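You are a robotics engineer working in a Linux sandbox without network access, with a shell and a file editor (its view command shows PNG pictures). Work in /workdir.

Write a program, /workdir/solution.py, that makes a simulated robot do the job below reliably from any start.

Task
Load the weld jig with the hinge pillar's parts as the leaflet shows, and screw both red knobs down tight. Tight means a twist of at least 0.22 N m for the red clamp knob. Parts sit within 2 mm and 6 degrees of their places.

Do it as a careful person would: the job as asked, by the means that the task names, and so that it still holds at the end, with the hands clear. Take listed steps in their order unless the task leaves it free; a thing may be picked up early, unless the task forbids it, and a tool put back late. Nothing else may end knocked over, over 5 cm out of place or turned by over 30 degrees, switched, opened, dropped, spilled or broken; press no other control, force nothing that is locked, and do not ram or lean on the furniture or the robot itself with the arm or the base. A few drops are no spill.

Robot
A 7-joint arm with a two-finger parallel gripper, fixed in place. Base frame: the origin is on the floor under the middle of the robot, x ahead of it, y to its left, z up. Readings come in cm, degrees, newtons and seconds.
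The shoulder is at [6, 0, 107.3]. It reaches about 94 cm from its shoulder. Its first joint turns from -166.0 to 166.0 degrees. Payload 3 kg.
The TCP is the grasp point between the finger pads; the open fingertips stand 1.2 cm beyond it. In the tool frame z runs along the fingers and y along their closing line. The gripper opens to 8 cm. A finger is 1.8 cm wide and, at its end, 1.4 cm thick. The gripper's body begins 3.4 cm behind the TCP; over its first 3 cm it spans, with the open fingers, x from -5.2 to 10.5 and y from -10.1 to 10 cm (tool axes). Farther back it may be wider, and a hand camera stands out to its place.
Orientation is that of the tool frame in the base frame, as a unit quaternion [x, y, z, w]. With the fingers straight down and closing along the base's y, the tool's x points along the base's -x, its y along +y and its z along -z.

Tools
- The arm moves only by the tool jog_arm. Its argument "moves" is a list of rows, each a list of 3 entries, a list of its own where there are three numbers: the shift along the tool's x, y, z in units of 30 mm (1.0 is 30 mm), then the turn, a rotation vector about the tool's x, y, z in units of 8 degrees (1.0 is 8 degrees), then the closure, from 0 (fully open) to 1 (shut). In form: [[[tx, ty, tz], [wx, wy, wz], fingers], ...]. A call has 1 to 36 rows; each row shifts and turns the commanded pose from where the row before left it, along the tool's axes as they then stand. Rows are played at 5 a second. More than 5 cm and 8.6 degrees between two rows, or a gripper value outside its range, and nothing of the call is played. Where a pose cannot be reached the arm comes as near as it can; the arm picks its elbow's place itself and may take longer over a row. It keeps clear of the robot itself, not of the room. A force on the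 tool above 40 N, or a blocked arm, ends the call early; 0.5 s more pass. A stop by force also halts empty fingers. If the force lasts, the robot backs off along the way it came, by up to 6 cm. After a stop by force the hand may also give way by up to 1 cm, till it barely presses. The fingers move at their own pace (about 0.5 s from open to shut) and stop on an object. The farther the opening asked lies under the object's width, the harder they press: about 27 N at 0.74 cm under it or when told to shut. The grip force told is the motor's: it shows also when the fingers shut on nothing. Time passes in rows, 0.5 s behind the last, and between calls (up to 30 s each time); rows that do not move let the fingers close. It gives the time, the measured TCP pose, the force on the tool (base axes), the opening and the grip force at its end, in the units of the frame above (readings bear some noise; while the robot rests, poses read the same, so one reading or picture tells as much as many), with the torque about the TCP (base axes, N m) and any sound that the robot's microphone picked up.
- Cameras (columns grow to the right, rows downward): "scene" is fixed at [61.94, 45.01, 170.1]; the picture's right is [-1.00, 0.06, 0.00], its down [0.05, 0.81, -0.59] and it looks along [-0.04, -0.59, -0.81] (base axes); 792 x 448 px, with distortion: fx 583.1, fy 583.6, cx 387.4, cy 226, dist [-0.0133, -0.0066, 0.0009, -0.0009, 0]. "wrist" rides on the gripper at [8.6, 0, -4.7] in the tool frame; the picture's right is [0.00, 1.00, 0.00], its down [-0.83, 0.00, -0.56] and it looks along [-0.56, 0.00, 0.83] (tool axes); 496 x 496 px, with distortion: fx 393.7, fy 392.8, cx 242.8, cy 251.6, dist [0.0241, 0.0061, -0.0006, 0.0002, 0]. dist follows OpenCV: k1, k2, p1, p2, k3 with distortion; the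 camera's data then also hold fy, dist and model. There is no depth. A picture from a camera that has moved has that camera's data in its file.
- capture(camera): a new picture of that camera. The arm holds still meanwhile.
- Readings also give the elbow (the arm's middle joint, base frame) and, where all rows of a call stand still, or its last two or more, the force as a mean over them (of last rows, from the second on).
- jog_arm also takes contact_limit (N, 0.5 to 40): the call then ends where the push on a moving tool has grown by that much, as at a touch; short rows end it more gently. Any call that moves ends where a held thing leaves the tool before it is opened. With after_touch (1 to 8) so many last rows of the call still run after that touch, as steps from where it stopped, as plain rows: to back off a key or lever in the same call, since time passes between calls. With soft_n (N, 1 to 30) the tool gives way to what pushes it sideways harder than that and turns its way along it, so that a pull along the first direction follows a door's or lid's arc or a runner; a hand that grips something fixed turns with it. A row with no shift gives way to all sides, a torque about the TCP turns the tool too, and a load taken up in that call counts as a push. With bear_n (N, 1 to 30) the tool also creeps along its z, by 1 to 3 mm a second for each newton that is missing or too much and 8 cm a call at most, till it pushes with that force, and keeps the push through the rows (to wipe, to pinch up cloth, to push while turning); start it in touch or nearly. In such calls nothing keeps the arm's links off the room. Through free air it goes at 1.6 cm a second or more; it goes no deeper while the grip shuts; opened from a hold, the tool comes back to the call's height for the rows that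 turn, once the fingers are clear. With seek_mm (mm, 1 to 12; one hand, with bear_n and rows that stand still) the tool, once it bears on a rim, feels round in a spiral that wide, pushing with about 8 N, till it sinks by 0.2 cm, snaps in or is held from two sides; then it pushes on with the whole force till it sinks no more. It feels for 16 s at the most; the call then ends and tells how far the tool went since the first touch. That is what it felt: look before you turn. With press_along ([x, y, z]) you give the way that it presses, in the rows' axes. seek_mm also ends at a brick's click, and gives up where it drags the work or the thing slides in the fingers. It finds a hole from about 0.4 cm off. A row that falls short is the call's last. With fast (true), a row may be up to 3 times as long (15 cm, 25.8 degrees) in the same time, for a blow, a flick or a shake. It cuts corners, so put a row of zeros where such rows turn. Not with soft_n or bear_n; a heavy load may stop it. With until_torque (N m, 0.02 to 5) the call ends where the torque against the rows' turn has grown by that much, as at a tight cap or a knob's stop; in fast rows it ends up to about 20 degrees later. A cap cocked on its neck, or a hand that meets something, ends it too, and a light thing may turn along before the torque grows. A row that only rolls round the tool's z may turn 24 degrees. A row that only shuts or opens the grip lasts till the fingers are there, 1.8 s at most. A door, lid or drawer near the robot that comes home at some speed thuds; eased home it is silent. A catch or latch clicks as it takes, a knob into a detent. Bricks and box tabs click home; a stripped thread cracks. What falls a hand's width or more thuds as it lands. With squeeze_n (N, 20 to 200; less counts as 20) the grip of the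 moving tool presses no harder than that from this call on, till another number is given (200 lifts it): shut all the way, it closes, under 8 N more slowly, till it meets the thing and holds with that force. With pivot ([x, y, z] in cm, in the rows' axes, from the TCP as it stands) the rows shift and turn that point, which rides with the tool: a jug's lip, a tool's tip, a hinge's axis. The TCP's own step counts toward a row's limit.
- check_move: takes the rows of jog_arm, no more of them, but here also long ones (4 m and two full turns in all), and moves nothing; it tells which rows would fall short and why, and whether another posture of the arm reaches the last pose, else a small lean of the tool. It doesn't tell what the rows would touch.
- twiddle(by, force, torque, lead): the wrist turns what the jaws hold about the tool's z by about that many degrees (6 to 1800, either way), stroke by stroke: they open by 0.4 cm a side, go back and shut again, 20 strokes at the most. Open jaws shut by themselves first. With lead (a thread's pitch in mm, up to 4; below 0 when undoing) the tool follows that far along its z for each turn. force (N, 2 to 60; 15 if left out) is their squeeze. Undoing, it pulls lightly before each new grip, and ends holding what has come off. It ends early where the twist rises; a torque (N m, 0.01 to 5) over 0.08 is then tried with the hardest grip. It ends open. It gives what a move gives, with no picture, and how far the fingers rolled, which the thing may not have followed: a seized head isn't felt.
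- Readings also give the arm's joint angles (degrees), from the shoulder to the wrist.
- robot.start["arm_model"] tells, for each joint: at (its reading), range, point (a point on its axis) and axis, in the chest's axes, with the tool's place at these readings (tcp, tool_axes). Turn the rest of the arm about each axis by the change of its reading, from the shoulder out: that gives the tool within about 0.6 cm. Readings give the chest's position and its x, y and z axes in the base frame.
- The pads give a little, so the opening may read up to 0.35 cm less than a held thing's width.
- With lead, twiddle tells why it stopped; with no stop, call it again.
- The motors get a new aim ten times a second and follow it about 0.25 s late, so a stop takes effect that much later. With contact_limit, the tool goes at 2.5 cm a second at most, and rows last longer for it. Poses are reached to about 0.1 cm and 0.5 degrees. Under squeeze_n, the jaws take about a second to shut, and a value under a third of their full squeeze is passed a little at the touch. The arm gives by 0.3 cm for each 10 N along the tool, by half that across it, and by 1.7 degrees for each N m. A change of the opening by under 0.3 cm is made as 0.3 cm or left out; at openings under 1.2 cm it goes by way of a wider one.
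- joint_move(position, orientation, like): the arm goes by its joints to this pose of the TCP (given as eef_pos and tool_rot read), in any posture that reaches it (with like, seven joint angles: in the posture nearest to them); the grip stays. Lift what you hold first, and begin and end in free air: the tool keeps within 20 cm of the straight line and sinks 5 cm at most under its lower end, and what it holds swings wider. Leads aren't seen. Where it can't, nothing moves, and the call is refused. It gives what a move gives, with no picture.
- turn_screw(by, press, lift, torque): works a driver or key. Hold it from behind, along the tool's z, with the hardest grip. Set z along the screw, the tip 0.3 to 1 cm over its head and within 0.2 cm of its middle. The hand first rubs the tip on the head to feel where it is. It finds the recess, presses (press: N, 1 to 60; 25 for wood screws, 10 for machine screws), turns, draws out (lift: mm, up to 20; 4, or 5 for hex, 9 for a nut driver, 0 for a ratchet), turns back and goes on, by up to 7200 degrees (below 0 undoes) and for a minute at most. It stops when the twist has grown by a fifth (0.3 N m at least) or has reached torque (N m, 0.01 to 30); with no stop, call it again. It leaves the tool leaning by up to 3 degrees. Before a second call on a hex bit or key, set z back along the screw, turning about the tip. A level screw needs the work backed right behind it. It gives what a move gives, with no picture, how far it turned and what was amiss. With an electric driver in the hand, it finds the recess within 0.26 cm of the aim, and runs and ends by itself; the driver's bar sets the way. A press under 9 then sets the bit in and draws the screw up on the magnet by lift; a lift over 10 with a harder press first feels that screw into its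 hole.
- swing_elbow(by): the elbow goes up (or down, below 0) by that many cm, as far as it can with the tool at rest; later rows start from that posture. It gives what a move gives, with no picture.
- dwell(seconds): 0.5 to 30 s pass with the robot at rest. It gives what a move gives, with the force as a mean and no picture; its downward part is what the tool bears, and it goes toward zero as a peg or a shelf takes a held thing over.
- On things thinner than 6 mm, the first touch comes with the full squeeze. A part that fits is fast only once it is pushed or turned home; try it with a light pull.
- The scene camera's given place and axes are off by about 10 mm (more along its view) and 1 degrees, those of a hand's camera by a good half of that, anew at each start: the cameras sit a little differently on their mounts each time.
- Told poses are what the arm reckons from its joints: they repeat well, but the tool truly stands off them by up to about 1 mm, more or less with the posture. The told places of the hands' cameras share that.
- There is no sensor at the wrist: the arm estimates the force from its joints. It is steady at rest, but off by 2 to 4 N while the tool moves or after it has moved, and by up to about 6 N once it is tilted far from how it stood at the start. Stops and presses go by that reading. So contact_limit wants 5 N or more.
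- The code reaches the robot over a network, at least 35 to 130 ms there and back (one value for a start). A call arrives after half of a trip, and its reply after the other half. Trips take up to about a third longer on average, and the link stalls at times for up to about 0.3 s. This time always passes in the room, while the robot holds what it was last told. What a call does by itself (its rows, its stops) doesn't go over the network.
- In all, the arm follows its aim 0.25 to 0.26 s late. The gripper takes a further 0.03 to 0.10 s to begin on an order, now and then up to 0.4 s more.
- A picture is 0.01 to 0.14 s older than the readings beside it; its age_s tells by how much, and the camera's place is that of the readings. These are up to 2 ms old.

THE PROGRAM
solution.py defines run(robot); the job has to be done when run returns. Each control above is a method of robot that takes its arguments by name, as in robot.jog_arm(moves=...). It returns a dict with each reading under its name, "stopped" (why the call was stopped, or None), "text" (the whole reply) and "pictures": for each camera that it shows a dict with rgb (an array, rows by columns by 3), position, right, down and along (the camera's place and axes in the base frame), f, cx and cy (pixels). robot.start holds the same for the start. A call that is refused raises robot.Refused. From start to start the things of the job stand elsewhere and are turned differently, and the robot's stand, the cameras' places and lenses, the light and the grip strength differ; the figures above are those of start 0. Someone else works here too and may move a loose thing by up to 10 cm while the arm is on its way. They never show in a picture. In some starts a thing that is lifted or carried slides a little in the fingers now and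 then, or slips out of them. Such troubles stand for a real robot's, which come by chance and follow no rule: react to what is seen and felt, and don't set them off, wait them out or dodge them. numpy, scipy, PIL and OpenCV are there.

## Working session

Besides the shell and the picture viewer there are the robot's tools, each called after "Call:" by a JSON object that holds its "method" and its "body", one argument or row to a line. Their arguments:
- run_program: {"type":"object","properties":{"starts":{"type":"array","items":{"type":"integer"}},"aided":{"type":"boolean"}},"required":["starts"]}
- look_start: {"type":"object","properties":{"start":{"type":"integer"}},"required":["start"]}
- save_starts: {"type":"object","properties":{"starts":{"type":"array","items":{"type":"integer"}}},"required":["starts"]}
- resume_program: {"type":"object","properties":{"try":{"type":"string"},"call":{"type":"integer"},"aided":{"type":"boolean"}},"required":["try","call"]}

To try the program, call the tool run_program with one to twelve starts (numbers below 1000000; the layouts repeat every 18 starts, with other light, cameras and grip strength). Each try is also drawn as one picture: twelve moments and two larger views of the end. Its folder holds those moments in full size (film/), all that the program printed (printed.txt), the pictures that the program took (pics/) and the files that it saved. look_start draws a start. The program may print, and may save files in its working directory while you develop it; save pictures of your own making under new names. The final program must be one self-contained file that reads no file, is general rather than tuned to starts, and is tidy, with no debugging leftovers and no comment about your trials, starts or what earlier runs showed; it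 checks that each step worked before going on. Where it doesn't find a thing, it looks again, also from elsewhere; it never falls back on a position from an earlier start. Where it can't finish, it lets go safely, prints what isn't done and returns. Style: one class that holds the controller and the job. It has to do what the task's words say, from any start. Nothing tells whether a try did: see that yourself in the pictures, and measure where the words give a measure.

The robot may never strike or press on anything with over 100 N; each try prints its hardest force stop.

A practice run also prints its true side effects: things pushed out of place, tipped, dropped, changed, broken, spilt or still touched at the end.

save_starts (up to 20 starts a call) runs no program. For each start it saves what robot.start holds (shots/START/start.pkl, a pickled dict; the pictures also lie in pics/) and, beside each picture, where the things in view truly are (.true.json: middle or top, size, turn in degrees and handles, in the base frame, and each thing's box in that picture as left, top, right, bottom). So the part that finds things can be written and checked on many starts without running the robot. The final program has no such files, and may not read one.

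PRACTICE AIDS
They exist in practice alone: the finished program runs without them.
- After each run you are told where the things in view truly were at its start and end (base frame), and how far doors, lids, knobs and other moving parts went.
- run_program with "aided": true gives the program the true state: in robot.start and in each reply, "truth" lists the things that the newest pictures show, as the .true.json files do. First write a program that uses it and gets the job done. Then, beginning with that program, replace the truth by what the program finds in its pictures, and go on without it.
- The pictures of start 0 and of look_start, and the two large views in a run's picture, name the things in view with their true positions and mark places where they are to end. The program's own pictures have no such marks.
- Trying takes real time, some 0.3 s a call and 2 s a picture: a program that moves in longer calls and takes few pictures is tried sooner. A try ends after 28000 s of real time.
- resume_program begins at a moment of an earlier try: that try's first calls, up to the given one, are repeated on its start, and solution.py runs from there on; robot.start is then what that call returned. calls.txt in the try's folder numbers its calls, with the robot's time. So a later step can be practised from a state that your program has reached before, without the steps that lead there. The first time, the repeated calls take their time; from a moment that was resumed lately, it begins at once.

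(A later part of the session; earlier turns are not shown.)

```bash
cd /workdir && cat src/a_head.py src/b_motion.py
```

```text
"""Loads the hinge pillar's parts into the weld jig and screws both clamp knobs tight.

The wrist camera is calibrated on the jig, and every part is found by fitting the edges
of its model to the pictures: on the bench, in the fingers and on its seat.
Lengths are in cm and angles in degrees; a pose is a 4 x 4 matrix in the base frame.
"""
from itertools import combinations, product
from types import SimpleNamespace

import cv2
import numpy as np
from numpy.linalg import inv, norm
from scipy.spatial.transform import Rotation

UP = np.array([0.0, 0.0, 1.0])


def frame(position=(0, 0, 0), turn=(0, 0, 0)):
    """Pose, or stack of poses, from positions and rotation vectors."""
    position, turn = np.broadcast_arrays(np.asarray(position, float), np.asarray(turn, float))
    pose = np.zeros(position.shape[:-1] + (4, 4))
    matrices = Rotation.from_rotvec(turn.reshape(-1, 3).copy(), degrees=True).as_matrix()
    pose[..., :3, :3] = matrices.reshape(position.shape + (3,))
    pose[..., :3, 3] = position
    pose[..., 3, 3] = 1
    return pose


def spin(angle):
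    """Turn, or stack of turns, about z."""
    return frame(turn=np.multiply.outer(angle, UP))


def raised(pose, height):
    return frame(np.multiply.outer(height, UP)) @ pose


def carry(pose, points):
    """Points given in a pose's frame, seen from its parent frame."""
    return points @ np.swapaxes(pose[..., :3, :3], -1, -2) + pose[..., None, :3, 3]


def turn_of(pose):
    return Rotation.from_matrix(pose[..., :3, :3]).as_rotvec(degrees=True)


def unit(vectors):
    return vectors / (norm(vectors, axis=-1, keepdims=True) + 1e-12)


def dot(first, second):
    return np.sum(first * second, axis=-1)


def angle_between(first, second):
    return np.degrees(np.arccos(np.clip(dot(first, second), -1, 1)))


def bearing(vectors):
    return np.degrees(np.arctan2(vectors[..., 1], vectors[..., 0]))


def steps(limit, step):
    """Multiples of step from -limit to limit."""
    count = int(limit / step + 1e-6)
    return np.arange(-count, count + 1) * step


def grid(*axes):
    return np.stack(np.meshgrid(*axes, indexing="ij"), -1).reshape(-1, len(axes)).astype(float)


def circle(x, y, radius, z, count):
    angle = np.arange(count) * 2 * np.pi / count
    return np.c_[x + radius * np.cos(angle), y + radius * np.sin(angle), np.full(count, z)]


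def paired(*boxes):
    """The boxes and their mirror images across y = 0."""
    return [*boxes, *((x0, x1, -y1, -y0, z0, z1) for x0, x1, y0, y1, z0, z1 in boxes)]


def hat(length, crown, brim, height, sheet, flipped=False):
    """Boxes of a sheet bent to a hat section that runs along x."""
    top, foot = (height - sheet, height), (0, sheet)
    if flipped:
        top, foot = foot, top
    return [(-length, length, -crown, crown, *top),
            *paired((-length, length, crown - sheet, crown, 0, height),
                    (-length, length, crown - sheet, brim, *foot))]


def tipped(tilt, side):
    """Attitude of a part that is tipped from upright toward a side of its own."""
    return frame(turn=np.multiply.outer(tilt, (0, 1, 0))) @ spin(-np.asarray(side))


def solid(boxes=(), rods=(), rings=(), marks=(), spacing=0.35, mesh=0.4, colour=None, folds=1):
    """Model made of boxes (x0, x1, y0, y1, z0, z1), upright rods (x, y, r, z0, z1), visible circles (x, y, r, z)
    and patches of print or small detail (x0, x1, y0, y1, z), the same after each of so many folds of a turn about z.
    It holds points on its surface and in its body, and points with tangents on its sharp edges and other lines."""
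    boxes, rods = np.reshape(boxes, (-1, 3, 2)).astype(float), np.reshape(rods, (-1, 5))
    edges, creases, surface, body, corners = [], [], [], [], []
    for box in boxes:
        for axis, (low, high) in enumerate(box):
            count = int(np.ceil((high - low) / spacing))
            lines = list(box)
            lines[axis] = low + (high - low) * (np.arange(count) + 0.5) / count
            points = grid(*lines)
            surface.append(points)
            if high - low > 0.45:
                inside = np.abs(points[:, None] - boxes.mean(2)) < np.ptp(boxes, axis=2) / 2 + 0.01
                sharp = inside.all(2).sum(1) == 1
                line = np.c_[points, np.tile(np.eye(3)[axis], (len(points), 1))]
                edges.append(line[sharp])
                creases.append(line[~sharp])
        surface.append(grid(*(np.arange(low + 0.3, high, mesh) if high - low > 0.5 else [high]
                              for low, high in box[:2]), box[2, 1:]))
        body.append(grid(*(low + (high - low) * np.array([0.15, 0.5, 0.85] if high - low > 2.5 else [0.5])
                           for low, high in box)))
        corners.append(grid(*box))
    for x, y, radius, low, high in rods:
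        surface += [circle(x, y, radius, z, int(8 + 10 * radius)) for z in np.append(np.arange(high, low, -0.5), low)]
        surface += [circle(x, y, ring, high, int(16 * ring)) for ring in np.arange(radius - 0.35, 0.3, -0.35)]
        body.append(circle(x, y, 0.78 * radius, high, 8))
        corners.append(np.vstack([circle(x, y, radius, z, 16) for z in (low, high)]))
    for x, y, radius, z in rings:
        points = circle(x, y, radius, z, int(np.clip(45 * radius, 10, 48)))
        edges.append(np.c_[points, unit(np.cross(UP, points - (x, y, z)))])
        surface.append(circle(x, y, radius, z, 8))
    for (x0, x1, y0, y1, z), tangent in product(marks, circle(0, 0, 1, 0, 8)[:4]):
        creases.append(grid(np.arange(x0, x1 + 0.1, 0.3), np.arange(y0, y1 + 0.1, 0.3), [z], *tangent[:, None]))
    hull = np.vstack(corners)
    bounds = np.c_[hull.min(0), hull.max(0)]
    volumes = np.r_[np.ptp(boxes, axis=2).prod(1), np.pi * rods[:, 2] ** 2 * (rods[:, 4] - rods[:, 3])]
    return SimpleNamespace(boxes=boxes, rods=rods, edges=np.vstack(edges), lines=np.vstack(edges + creases),
                           surface=np.vstack(surface), body=np.vstack(body), corners=corners, hull=hull,
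                           bounds=bounds, middle=bounds.mean(1), radius=norm(hull - bounds.mean(1), axis=1).max(),
                           balance=np.average([piece.mean(0) for piece in corners], 0, volumes),
                           colour=colour, folds=folds, twins=spin(np.arange(folds) * 360 / folds))


# The jig's frame lies on the bench under its middle, x along it and y away from the robot.
BLOCKS = [(0, 2.6), (-5.8, 1.2), (5.8, 1.2), (-10.6, 1.8), (10.6, 1.8)]
BOLTS = list(product((-16.3, 16.3), (-5.65, 5.65)))
STUDS = [(-5.8, 0), (5.8, 0)]
MIDDLE_PINS = [(-1.6, 0), (1.6, 0)]
OUTER_PINS = list(product((-10.6, 10.6), (-1.6, 1.6)))

MODELS = {
    "jig": solid(
        boxes=[(-17.46, 17.46, -6.95, 6.95, 0, 0.98), *((x - half, x + half, -3, 3, 0.98, 2.2) for x, half in BLOCKS)],
        rods=[(*at, 0.4, 2.2, top) for places, top in ((STUDS, 8.78), (MIDDLE_PINS, 3.2), (OUTER_PINS, 3.8))
              for at in places],
        rings=[(*at, radius, top) for places, radius, top in
               ((STUDS, 0.3, 8.88), (MIDDLE_PINS, 0.18, 3.6), (OUTER_PINS, 0.18, 4.2)) for at in places],
        marks=[(-5.5, 5.5, -6.8, -5.6, 0.99), *((x - 0.75, x + 0.75, y - 0.75, y + 0.75, 1.2) for x, y in BOLTS)],
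        mesh=1.2),
    "leaflet": solid(boxes=[(-21, 21, 0, 0.05, 0, 29.7)], spacing=0.6),
    "channel": solid(
        boxes=hat(14.5, 3.75, 5.2, 2.95, 0.15, flipped=True),
        rings=[(*at, 0.47, z) for at in STUDS + MIDDLE_PINS + OUTER_PINS for z in (0, 0.15)],
        mesh=1.2, colour="grey", folds=2),
    "hinge plate": solid(
        boxes=[(-2.6, 3.1, -3.1, 3.1, 0, 0.3), (2.8, 3.1, -3.1, 3.1, 0, 2.2)],
        rings=[(0, y, 0.47, z) for y in (-1.6, 1.6) for z in (0, 0.3)],
        colour="grey", folds=1),
    "nut": solid(
        rods=[(0, 0, 0.79, 0.18, 1.25), (0, 0, 1.09, 0, 0.18)],
        rings=[(0, 0, 0.79, 1.25), (0, 0, 0.43, 1.25), (0, 0, 1.09, 0.18), (0, 0, 1.09, 0), (0, 0, 0.43, 0)],
        colour="yellow", folds=24),
    "bulkhead": solid(
        boxes=[(-1.2, 1.5, -3.4, 3.4, 0, 0.2), (1.3, 1.5, -3.4, 3.4, 0, 2.6)],
        rings=[(0, 0, 0.47, z) for z in (0, 0.2)],
        colour="brown", folds=1),
    "tube": solid(
        rods=[(0, 0, 0.89, 0, 4.2)],
        rings=[(0, 0, radius, z) for radius in (0.885, 0.55) for z in (0, 4.2)],
        colour="grey", folds=24),
    "closing plate": solid(
        boxes=hat(7.8, 2.08, 5.2, 1.55, 0.15), rods=[(0, 0, 0.4, 1.55, 2.2)],
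        rings=[(*at, 0.47, z) for at in STUDS for z in (1.4, 1.55)] + [(0, 0, 0.18, 2.55)],
        mesh=0.8, colour="grey", folds=2),
    "saddle": solid(
        boxes=hat(1.7, 2.35, 4.2, 1.6, 0.18), rings=[(0, 0, 0.47, z) for z in (1.42, 1.6)],
        colour="grey", folds=2),
    "bridge": solid(
        boxes=[(-1.1, 1.1, -5, 5, 1.5, 2.6), *paired((-1.1, 1.1, 2.3, 5, 0, 1.5))],
        rings=[(0, 0, 0.55, 2.6), (0, 0, 0.55, 1.5)],
        colour="yellow", folds=2),
    "knob": solid(
        rods=[(0, 0, 1.69, 1.13, 2.19), (0, 0, 1.5, 2.19, 2.4), (0, 0, 0.85, 0, 1.13)],
        rings=[(0, 0, 1.69, 1.13), (0, 0, 1.69, 2.19), (0, 0, 1.5, 2.4), (0, 0, 0.85, 0)],
        colour="red", folds=24),
}

# The leaflet's steps in their order: each kind of part with its seats (x, y, z, turn) on the jig.
SEATS = {
    "channel": [(0, 0, 2.2, 0)],
    "hinge plate": [(10.6, 0, 2.35, 0), (-10.6, 0, 2.35, 180)],
    "nut": [(*at, 2.65, 0) for at in OUTER_PINS],
    "bulkhead": [(1.6, 0, 2.35, 0), (-1.6, 0, 2.35, 180)],
    "tube": [(*at, 2.35, 0) for at in STUDS],
    "closing plate": [(0, 0, 5.15, 0)],
    "saddle": [(0, 0, 5.3, 0)],
    "bridge": [(*at, 5.3, 0) for at in STUDS],
    "knob": [(*at, 7.9, 0) for at in STUDS],
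}

# Height over its seat at which a part meets the tips of its pins.
ENTRY = {"channel": 6.7, "hinge plate": 1.85, "nut": 1.55, "bulkhead": 1.25, "tube": 6.55,
         "closing plate": 2.35, "saddle": 1.4, "bridge": 2.1, "knob": 1.0}

# Twists in N m to ask of a knob, call by call; the lower ones serve a grip that slips at the higher.
KNOB_TORQUES = [0.32] * 4 + [0.28, 0.25]

# Faces to grip: the axis to close along, their middle, half length and half height, and the opening on them.
# The first pair serves to fit a part, the others to take it up after a fall.
# The channel is too wide for the fingers, so they are spread inside it.
GRIPS = {
    "channel": [("y", (0, 0, 2.25), 0.6, 0.7, 4.6)],
    "hinge plate": [("x", (2.95, 0, 1.3), 3.1, 0.9, 0.3), ("y", (2.7, 0, 1.1), 0.4, 1.1, 6.2),
                    ("y", (0.25, 0, 0.15), 2.85, 0.15, 6.2), ("z", (0, 0, 0.15), 2.6, 3.1, 0.3)],
    "nut": [("y", (0, 0, 0.72), 0.25, 0.5, 1.6), ("y", (0, 0, 0.11), 0.25, 0.11, 2.2),
            ("z", (0, 0, 0.625), 0.7, 0.7, 1.25)],
    "bulkhead": [("x", (1.4, 0, 1.45), 3.4, 1.15, 0.2), ("y", (1.3, 0, 1.3), 0.2, 1.3, 6.8),
                 ("y", (0.15, 0, 0.2), 1.35, 0.2, 6.8), ("z", (0.05, 0, 0.1), 1.25, 3.4, 0.2)],
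    "tube": [("y", (0, 0, 2.1), 0.25, 2.1, 1.8), ("z", (0, 0, 2.1), 0.7, 0.7, 4.2)],
    "closing plate": [("y", (0, 0, 0.85), 4, 0.6, 4.16)],
    "saddle": [("y", (0, 0, 0.9), 1.7, 0.6, 4.7), ("x", (0, 2.26, 0.8), 0.5, 0.8, 3.4)],
    "bridge": [("x", (0, 0, 2.05), 5, 0.55, 2.2), ("z", (0, 3.65, 1.3), 1.1, 1.35, 2.6),
               ("y", (0, 3.65, 0.75), 1.1, 0.75, 2.7)],
    "knob": [("y", (0, 0, 1.65), 0.25, 0.55, 3.4), ("z", (0, 0, 1.2), 0.7, 0.7, 2.4)],
}

# Other ways in which a part rests on the bench: its tilt, the side it is tipped to, and the moves that right it.
RESTS = {
    "hinge plate": [(90, 0, 1), (90, 90, 1), (90, -90, 1), (161, 180, 2)],
    "nut": [(106, 0, 1), (180, 0, 2)],
    "bulkhead": [(90, 0, 1), (90, 90, 1), (90, -90, 1), (136, 180, 2)],
    "tube": [(90, 0, 1)],
    "saddle": [(90, 0, 1), (180, 0, 2)],
    "bridge": [(90, 90, 1), (90, 0, 2), (180, 0, 2)],
    "knob": [(53, 0, 1), (90, 0, 1), (180, 0, 2)],
}

# The hand's half at y > 0 as boxes in the tool frame; a finger's y counts from its pad.
FINGER = np.reshape([(-0.9, 0.9, 0, 1.35, -0.55, 1.2), (-0.95, 0.95, 0, 1.7, -1.05, -0.55),
                     (-1.0, 1.0, 0, 2.0, -1.4, -1.05), (-1.05, 1.05, 0, 2.65, -3.4, -1.4)], (-1, 3, 2))
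PALM = np.reshape([(-2.05, 2.05, -1, 10.1, -5.2, -3.4), (-2.7, 2.7, -1, 10.3, -10, -5.2),
                   (-5.25, -2, -1, 1.6, -7.6, -4.1), (7.2, 11.4, -1, 1.4, -7.7, -3.8),
                   (2, 9, -1, 1.4, -10, -5.8), (-6, 6, -1, 6, -32, -9.5)], (-1, 3, 2))


class JigLoader:
    """Moves the arm, reads the wrist camera and loads the jig step by step."""

    def __init__(self, robot):
        self.robot = robot
        self.state = robot.start
        self.bias = np.zeros(3)     # offset of the tool's readings from the camera's
        self.shoulder = np.add(robot.start["chest position"], robot.start["arm_model"]["point"][1])
        self.camera = inv(self.tool) @ self.told_eye(robot.start["pictures"]["wrist"])
        self.mount = np.eye(4)      # correction of the camera's told place
        self.bench = 74.0           # height of the bench top, refined on the jig
        self.opening = 8.0          # the opening asked of the fingers
        self.things = []            # all that has been found, each with its kind and pose
        self.aim = self.tool        # the pose asked of the tool
        self.lost = None            # where a part was last known before it went missing
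        self.setbacks = 0           # failed attempts since the last part was fitted
        self.dice = np.random.default_rng(0)
        self.tint = None            # the bench's colour in the pictures
        self.jig = None
        self.held = None
        self.grasp = None

    # ---------------------------------------------------------------- arm

    @property
    def tool(self):
        turn = Rotation.from_quat(self.state["tool_rot"]).as_rotvec(degrees=True)
        return frame(self.state["eef_pos"] + self.bias, turn)

    def unfold(self, poses):
        """Tool poses as position, heading of the camera's side from the arm's direction, and tilt."""
        axis = np.cross(-UP, poses[..., :3, 2])
        tilt = unit(axis) * angle_between(-UP, poses[..., :3, 2])[..., None]
        heading = bearing((frame(turn=-tilt) @ poses)[..., :3, 0]) - bearing(poses[..., :3, 3] - self.shoulder)
        return np.concatenate([poses[..., :3, 3], (heading[..., None] - 45) % 360 + 45, tilt[..., :2]], -1)

    def fold(self, values):
        heading = values[..., 3] + bearing(values[..., :3] - self.shoulder)
        tilt = np.concatenate([values[..., 4:], 0 * values[..., :1]], -1)
        return frame(values[..., :3], tilt) @ spin(heading) @ frame(turn=(180, 0, 0))

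    def strain(self, poses, reserve=10):
        """Cost of the arm's posture at tool poses, elbow up; infinite where
        they are out of reach or leave the wrist's joints less than a reserve."""
        upper, fore = 32.66, 39.28
        along, side = poses[..., :3, 2], poses[..., :3, 0]
        flange = poses[..., :3, 3] - 20.7 * along - self.shoulder
        forearm = unit(flange * (1, 1, 0))
        for _ in range(8):
            offset = unit(forearm - dot(forearm, along)[..., None] * along)
            wrist = flange - 8.8 * offset
            span = norm(wrist, axis=-1)
            bend = np.arccos(np.clip((span ** 2 + fore ** 2 - upper ** 2) / (2 * span * fore), -1, 1))
            slope = (np.arcsin(wrist[..., 2] / span) - bend - np.radians(12.1))[..., None]
            forearm = unit(wrist * (1, 1, 0)) * np.cos(slope) + UP * np.sin(slope)
        roll = np.degrees(np.arctan2(dot(np.cross(side, offset), along), -dot(offset, side)))
        heading = self.unfold(poses)[..., 3]
        roll = 180 - heading + (roll + heading) % 360 - 180
        spare_roll = np.minimum(164 - np.abs(roll + 45), 175 - np.abs(heading - 225))
        spare_span = upper + fore - span
        flexed = angle_between(forearm, along)
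        raising = unit(along - dot(forearm, along)[..., None] * forearm)[..., 2]
        possible = (spare_span > 0.25) & (span > 27) & (raising < 0.1)
        possible &= np.minimum(spare_roll - 7, 80 - np.abs(flexed - 80)) > reserve
        cost = np.maximum(0, 2.5 - spare_span) * 0.6 + np.maximum(0, 40 - spare_roll) * 0.02
        return np.where(possible, cost + np.maximum(0, 25 - flexed) * 0.03, np.inf)

    def rows(self, path):
        """Rows of jog_arm that lead on through the poses of a path."""
        moves = inv(np.concatenate([self.aim[None], path[:-1]])) @ path
        return [[(move[:3, 3] / 3).tolist(), (turn_of(move) / 8).tolist(), 1 - self.opening / 8] for move in moves]

    def line(self, start, goal, step=4.0):
        """Poses on the straight way from start to goal, a row apart."""
        turn = turn_of(inv(start) @ goal)
        shift = goal[:3, 3] - start[:3, 3]
        count = int(max(1, np.ceil(norm(shift) / step), np.ceil(norm(turn) / min(7.5, 3 * step))))
        share = np.arange(1, count + 1)[:, None] / count
        return frame(share * shift) @ start @ frame(turn=share * turn)

    def follow(self, path, **limits):
        """Plays a path; returns why it was stopped, or None. Of the tool's miss at the end, only
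        what goes beyond the joints' friction is taken as an error of the pose asked."""
        rows = self.rows(path)
        for first in range(0, len(rows), 36):
            self.state = self.robot.jog_arm(moves=rows[first:first + 36], **limits)
            if self.state["stopped"] or not self.near(self.tool, path[:first + 36][-1], 2, 8):
                self.aim = self.tool
                return self.state["stopped"] or "fell short"
        miss = inv(path[-1]) @ self.tool
        shift, turn = miss[:3, 3], turn_of(miss)
        self.aim = path[-1] @ frame(shift - 0.6 * np.clip(shift, -0.06, 0.06), turn - 0.6 * np.clip(turn, -0.35, 0.35))
        return None

    def glide(self, goal, step=2.0, **limits):
        return self.follow(self.line(self.aim, goal, step), **limits)

    def rise(self, height, step=0.8):
        self.glide(raised(self.aim, height), step)

    def feel(self, goal, step=0.45, limit=7):
        """Moves slowly to a pose; tells whether it got there without a touch.
        The joints' friction can feign a touch, so a stop counts only if a second go gets no farther."""
        before = None
        while stopped := self.glide(goal, step, contact_limit=limit):
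            if "changed" not in stopped or (before is not None and self.near(self.tool, before, 0.25, 2)):
                return False
            before = self.tool
        return True

    def set_fingers(self, opening):
        self.opening = opening
        self.state = self.robot.jog_arm(moves=[[[0, 0, 0], [0, 0, 0], 1 - opening / 8]])

    # ---------------------------------------------------------------- room to move

    def surfaces(self, without=None):
        """Points on the jig and on the parts."""
        clouds = [carry(thing.pose, MODELS[thing.kind].surface) for thing in self.things
                  if thing is not without and thing is not self.held and thing.kind != "leaflet"]
        return np.vstack([np.zeros((0, 3)), *clouds])

    def backdrop(self):
        """Points on the tall things: the wall behind the bench, and the leaflet with the stand under it."""
        clouds = [carry(self.jig.pose, grid(steps(60, 4), [45], np.arange(0, 60, 4)))] if self.jig else []
        for leaflet in self.loose("leaflet"):
            sheet = carry(leaflet.pose, grid(steps(22.5, 1.5), [-1], np.arange(-0.5, 32, 1.5)))
            ends = carry(leaflet.pose, grid((-22, 22), [0], np.arange(0, 31, 2.5)))
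            stand = (ends - np.arange(0, 28, 1.5)[:, None, None] * UP).reshape(-1, 3)
            clouds += [sheet, stand[stand[:, 2] > self.bench]]
        return np.vstack([np.zeros((0, 3)), *clouds])

    def obstacles(self, without=None):
        return np.vstack([self.surfaces(without), self.backdrop()])

    @staticmethod
    def hand(*openings):
        """Boxes of the hand's half, with the finger swept through the openings."""
        finger = FINGER.copy()
        finger[:, 1] += (min(openings) / 2, max(openings) / 2)
        return np.concatenate([finger, PALM])

    @staticmethod
    def distances(poses, boxes, points):
        """Distance, axis by axis, of each point from boxes that are mirrored across y = 0, at each pose."""
        local = np.moveaxis((points - poses[..., None, :3, 3]) @ poses[..., :3, :3], -1, 0).astype(np.float32, "C")
        local[1] = np.abs(local[1])
        least = np.full(local.shape[1:], np.inf, np.float32)
        for middle, half in zip(boxes.mean(2).tolist(), (np.ptp(boxes, axis=2) / 2).tolist()):
            apart = [np.abs(local[axis] - middle[axis]) - half[axis] for axis in range(3)]
            least = np.minimum(least, np.maximum(np.maximum(apart[0], apart[1]), apart[2]))
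        return least

    def distance(self, poses, boxes, points):
        return self.distances(poses, boxes, points).min(initial=np.inf)

    def headroom(self, poses, boxes):
        """Height of the mirrored boxes' lowest corner over the bench."""
        upward = poses[..., 2, :3].copy()
        upward[..., 1] = -np.abs(upward[..., 1])
        lowest = (upward @ boxes.mean(2).T - np.abs(upward) @ np.ptp(boxes, axis=2).T / 2).min(-1)
        return poses[..., 2, 3] + lowest - self.bench

    @staticmethod
    def lifts(poses, boxes, points, margin=1.45):
        """How far each pose has to go up for the mirrored boxes to pass over all points."""
        local = np.moveaxis((points - poses[:, None, :3, 3]) @ poses[:, :3, :3], -1, 0).astype(np.float32, "C")
        upward = poses[:, 2, :3].T[..., None]
        rate = (1 / np.where(np.abs(upward) < 1e-5, 1e-5, upward)).astype(np.float32, "C")
        lift = np.full(len(poses), -np.inf)
        for box in np.reshape(paired(*boxes.reshape(-1, 6)), (-1, 3, 2, 1, 1)).astype(np.float32):
            first, second = (local - box[:, 0] + margin) * rate, (local - box[:, 1] - margin) * rate
            enter, leave = np.minimum(first, second).max(0), np.maximum(first, second).min(0)
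            lift = np.maximum(lift, leave.max(1, where=leave > enter, initial=-np.inf))
        return lift

    def detours(self, start, end):
        """Ways round: inward for the empty hand, along the jig's front or back with a part, and round the leaflet."""
        middle = (start + end) / 2
        ways = [[middle + bulge * unit((self.shoulder - middle) * (1, 1, 0))] for bulge in (0, 6, 12)]
        if not self.jig:
            return ways
        ends = carry(inv(self.jig.pose), np.array([start, end]))
        if self.held:
            first, last = ends[:, 0]
            corners = [np.clip(first, min(last, -24), max(last, 24)), last]
            ways = [[]] + [[self.on_jig(x, y) for x in corners[skip:]] for y in (-11.5, 11.5) for skip in (0, 1)]
        return ways + [[self.on_jig(x + np.sign(x) * out * (y > 15), min(y, 5)) for x, y, _ in ends] for out in (0, 8)]

    def crossing(self, goal, corners, cloud):
        """Poses that lead by some corners to a place over the goal, above a cloud of points, and their cost.
        A part is carried slowly, and no higher than it has to be."""
        start, end = self.unfold(self.aim), self.unfold(goal)
        corners = np.array([start[:3], *corners, end[:3]])[:, :2]
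        marks = np.r_[0, np.cumsum(norm(np.diff(corners, axis=0), axis=1) + 1e-6)]
        step = 1.8 if self.held else 3.5
        count = int(max(marks[-1] / step, norm(end[3:] - start[3:]) / 6)) + 4
        share = (1 - np.cos(np.linspace(0, np.pi, count))) / 4 + np.linspace(0, 0.5, count)
        values = start + share[:, None] * (end - start)
        values[:, :2] = np.transpose([np.interp(share * marks[-1], marks, each) for each in corners.T])
        poses = self.fold(values)
        loads = [(np.eye(4), self.hand(self.state["finger_gap"]))]
        if self.held:
            loads.append((self.grasp.part, MODELS[self.held.kind].bounds[None]))
        floor = (2.8 if self.held else 5.2) - np.min([self.headroom(poses @ own, boxes) for own, boxes in loads], 0)
        lift = np.max([floor, *(self.lifts(poses @ own, boxes, cloud) for own, boxes in loads)], 0)
        heights = values[:, 2] + np.where((share % 1 > 0) & bool(self.held), lift, np.maximum(lift, 0))
        apart = np.abs(np.subtract.outer(np.arange(count), np.arange(count)))
        heights = (heights - 0.8 * step * np.maximum(apart - 1, 0)).max(1)
        over = np.maximum(heights - values[:, 2] - floor, 0)
        values[:, 2] = heights
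        poses = self.fold(values)
        tall = self.backdrop()
        room = np.min([self.distances(poses @ own, boxes, tall).min(1, initial=2) for own, boxes in loads], 0)
        cost = marks[-1] + 50 * np.isinf(self.strain(poses[1:-1])).sum() + 20 * np.sum((2 - room) ** 2)
        if self.held:
            on_jig = np.abs(carry(inv(self.jig.pose), values[:, :3])[:, :2]) < MODELS["jig"].bounds[:2, 1] + 1
            cost += marks[-1] * (over + 3 * on_jig.all(1)).mean()
        return poses, cost + np.maximum(lift, 0).max()

    def route(self, goal):
        """Path up, across and down to a goal that keeps the hand and its load clear of all things."""
        cloud = self.surfaces()
        cloud = cloud[cloud[:, 2] > self.bench + (1.4 if self.held else 3.8)]
        cloud = cloud[np.argsort(-cloud[:, 2])]
        cloud = cloud[np.unique(np.rint(cloud[:, :2] / 0.5), axis=0, return_index=True)[1]]
        ways = [self.crossing(goal, corners, cloud) for corners in self.detours(self.aim[:3, 3], goal[:3, 3])]
        corners = [self.aim, *min(ways, key=lambda way: way[1])[0], goal]
        return np.concatenate([self.line(*leg, 2.6 if self.held else 4.5) for leg in zip(corners, corners[1:])])

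    def way_out(self, tool, opening):
        """The direction in which the open fingers best leave a pose: upward, or more along themselves."""
        ways = unit(np.linspace(unit(UP - tool[2, 1] * tool[:3, 1]), -tool[:3, 2], 4))
        hand, cloud = self.hand(opening), self.obstacles()
        paths = frame(np.arange(0.5, 4, 0.5)[:, None] * ways[:, None]) @ tool
        room = [min(self.distance(path, hand, cloud), self.headroom(path, hand).min(), 0.15) for path in paths]
        return ways[np.argmax(np.round(room, 1))]

    def lift_elbow(self):
        """Swings the elbow back up if it has wandered to one side."""
        wrist = carry(self.tool, -20.7 * UP[None])[0] - self.shoulder
        if abs(unit(np.cross(UP, wrist)) @ (self.state["elbow"] - self.shoulder)) > 9:
            self.state = self.robot.swing_elbow(by=25)
            self.aim = self.tool

    def travel(self, goal):
        """Goes to a pose through free air; tells whether the tool got there, and with what it held."""
        for _ in range(3):
            if not self.held:
                self.lift_elbow()
            stopped = self.follow(self.route(goal))
            if self.held and not self.holding():
                return False
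            if stopped:
                self.rise(3)
            elif self.near(self.tool, goal, 1.2, 3):
                return True
        return False

    @staticmethod
    def near(pose, other, distance, angle):
        offset = inv(other) @ pose
        return norm(offset[:3, 3]) < distance and norm(turn_of(offset)) < angle

    def viewpoints(self, target, distance, slants, headings):
        """Tool poses from which the camera looks at a point, the steepest and nearest first."""
        turn, slant = grid(headings, slants).T
        lean = angle_between(UP, self.camera[:3, 2])
        poses = spin(turn + bearing(target - self.shoulder)) @ frame(turn=(180, 0, 0))
        poses = poses @ frame(turn=np.outer(lean - slant, (0, 1, 0)))
        eyes = poses @ self.camera
        poses = frame(target - distance * eyes[:, :3, 2] - eyes[:, :3, 3]) @ poses
        cost = self.strain(poses) + slant / 30 + np.abs(self.unfold(poses) - self.unfold(self.tool))[:, 3] / 200
        around = target + circle(0, 0, 0.8, 0, 6)
        cost += [2 * self.hidden(around, eye).mean() for eye in (poses @ self.camera)[:, :3, 3]]
        cost += 0.2 * self.setbacks * self.dice.random(len(cost))
        cloud, hand = self.obstacles(), self.hand(0, 8)
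        return [poses[i] for i in np.argsort(cost) if np.isfinite(cost[i])
                and self.headroom(poses[i], hand) > 6 and self.distance(poses[i], hand, cloud) > 2]

    def look_at(self, target, distance, slants, headings=range(90, 361, 30)):
        """Takes a picture of a point from the best place that can be reached, or returns None.
        A far point is looked at from farther back and more aslant."""
        poses = self.viewpoints(target, distance, slants, headings)
        for pose in (poses or self.viewpoints(target, distance + 6, (45, 55), headings))[:3]:
            if self.travel(pose):
                return self.look()
        return None
```

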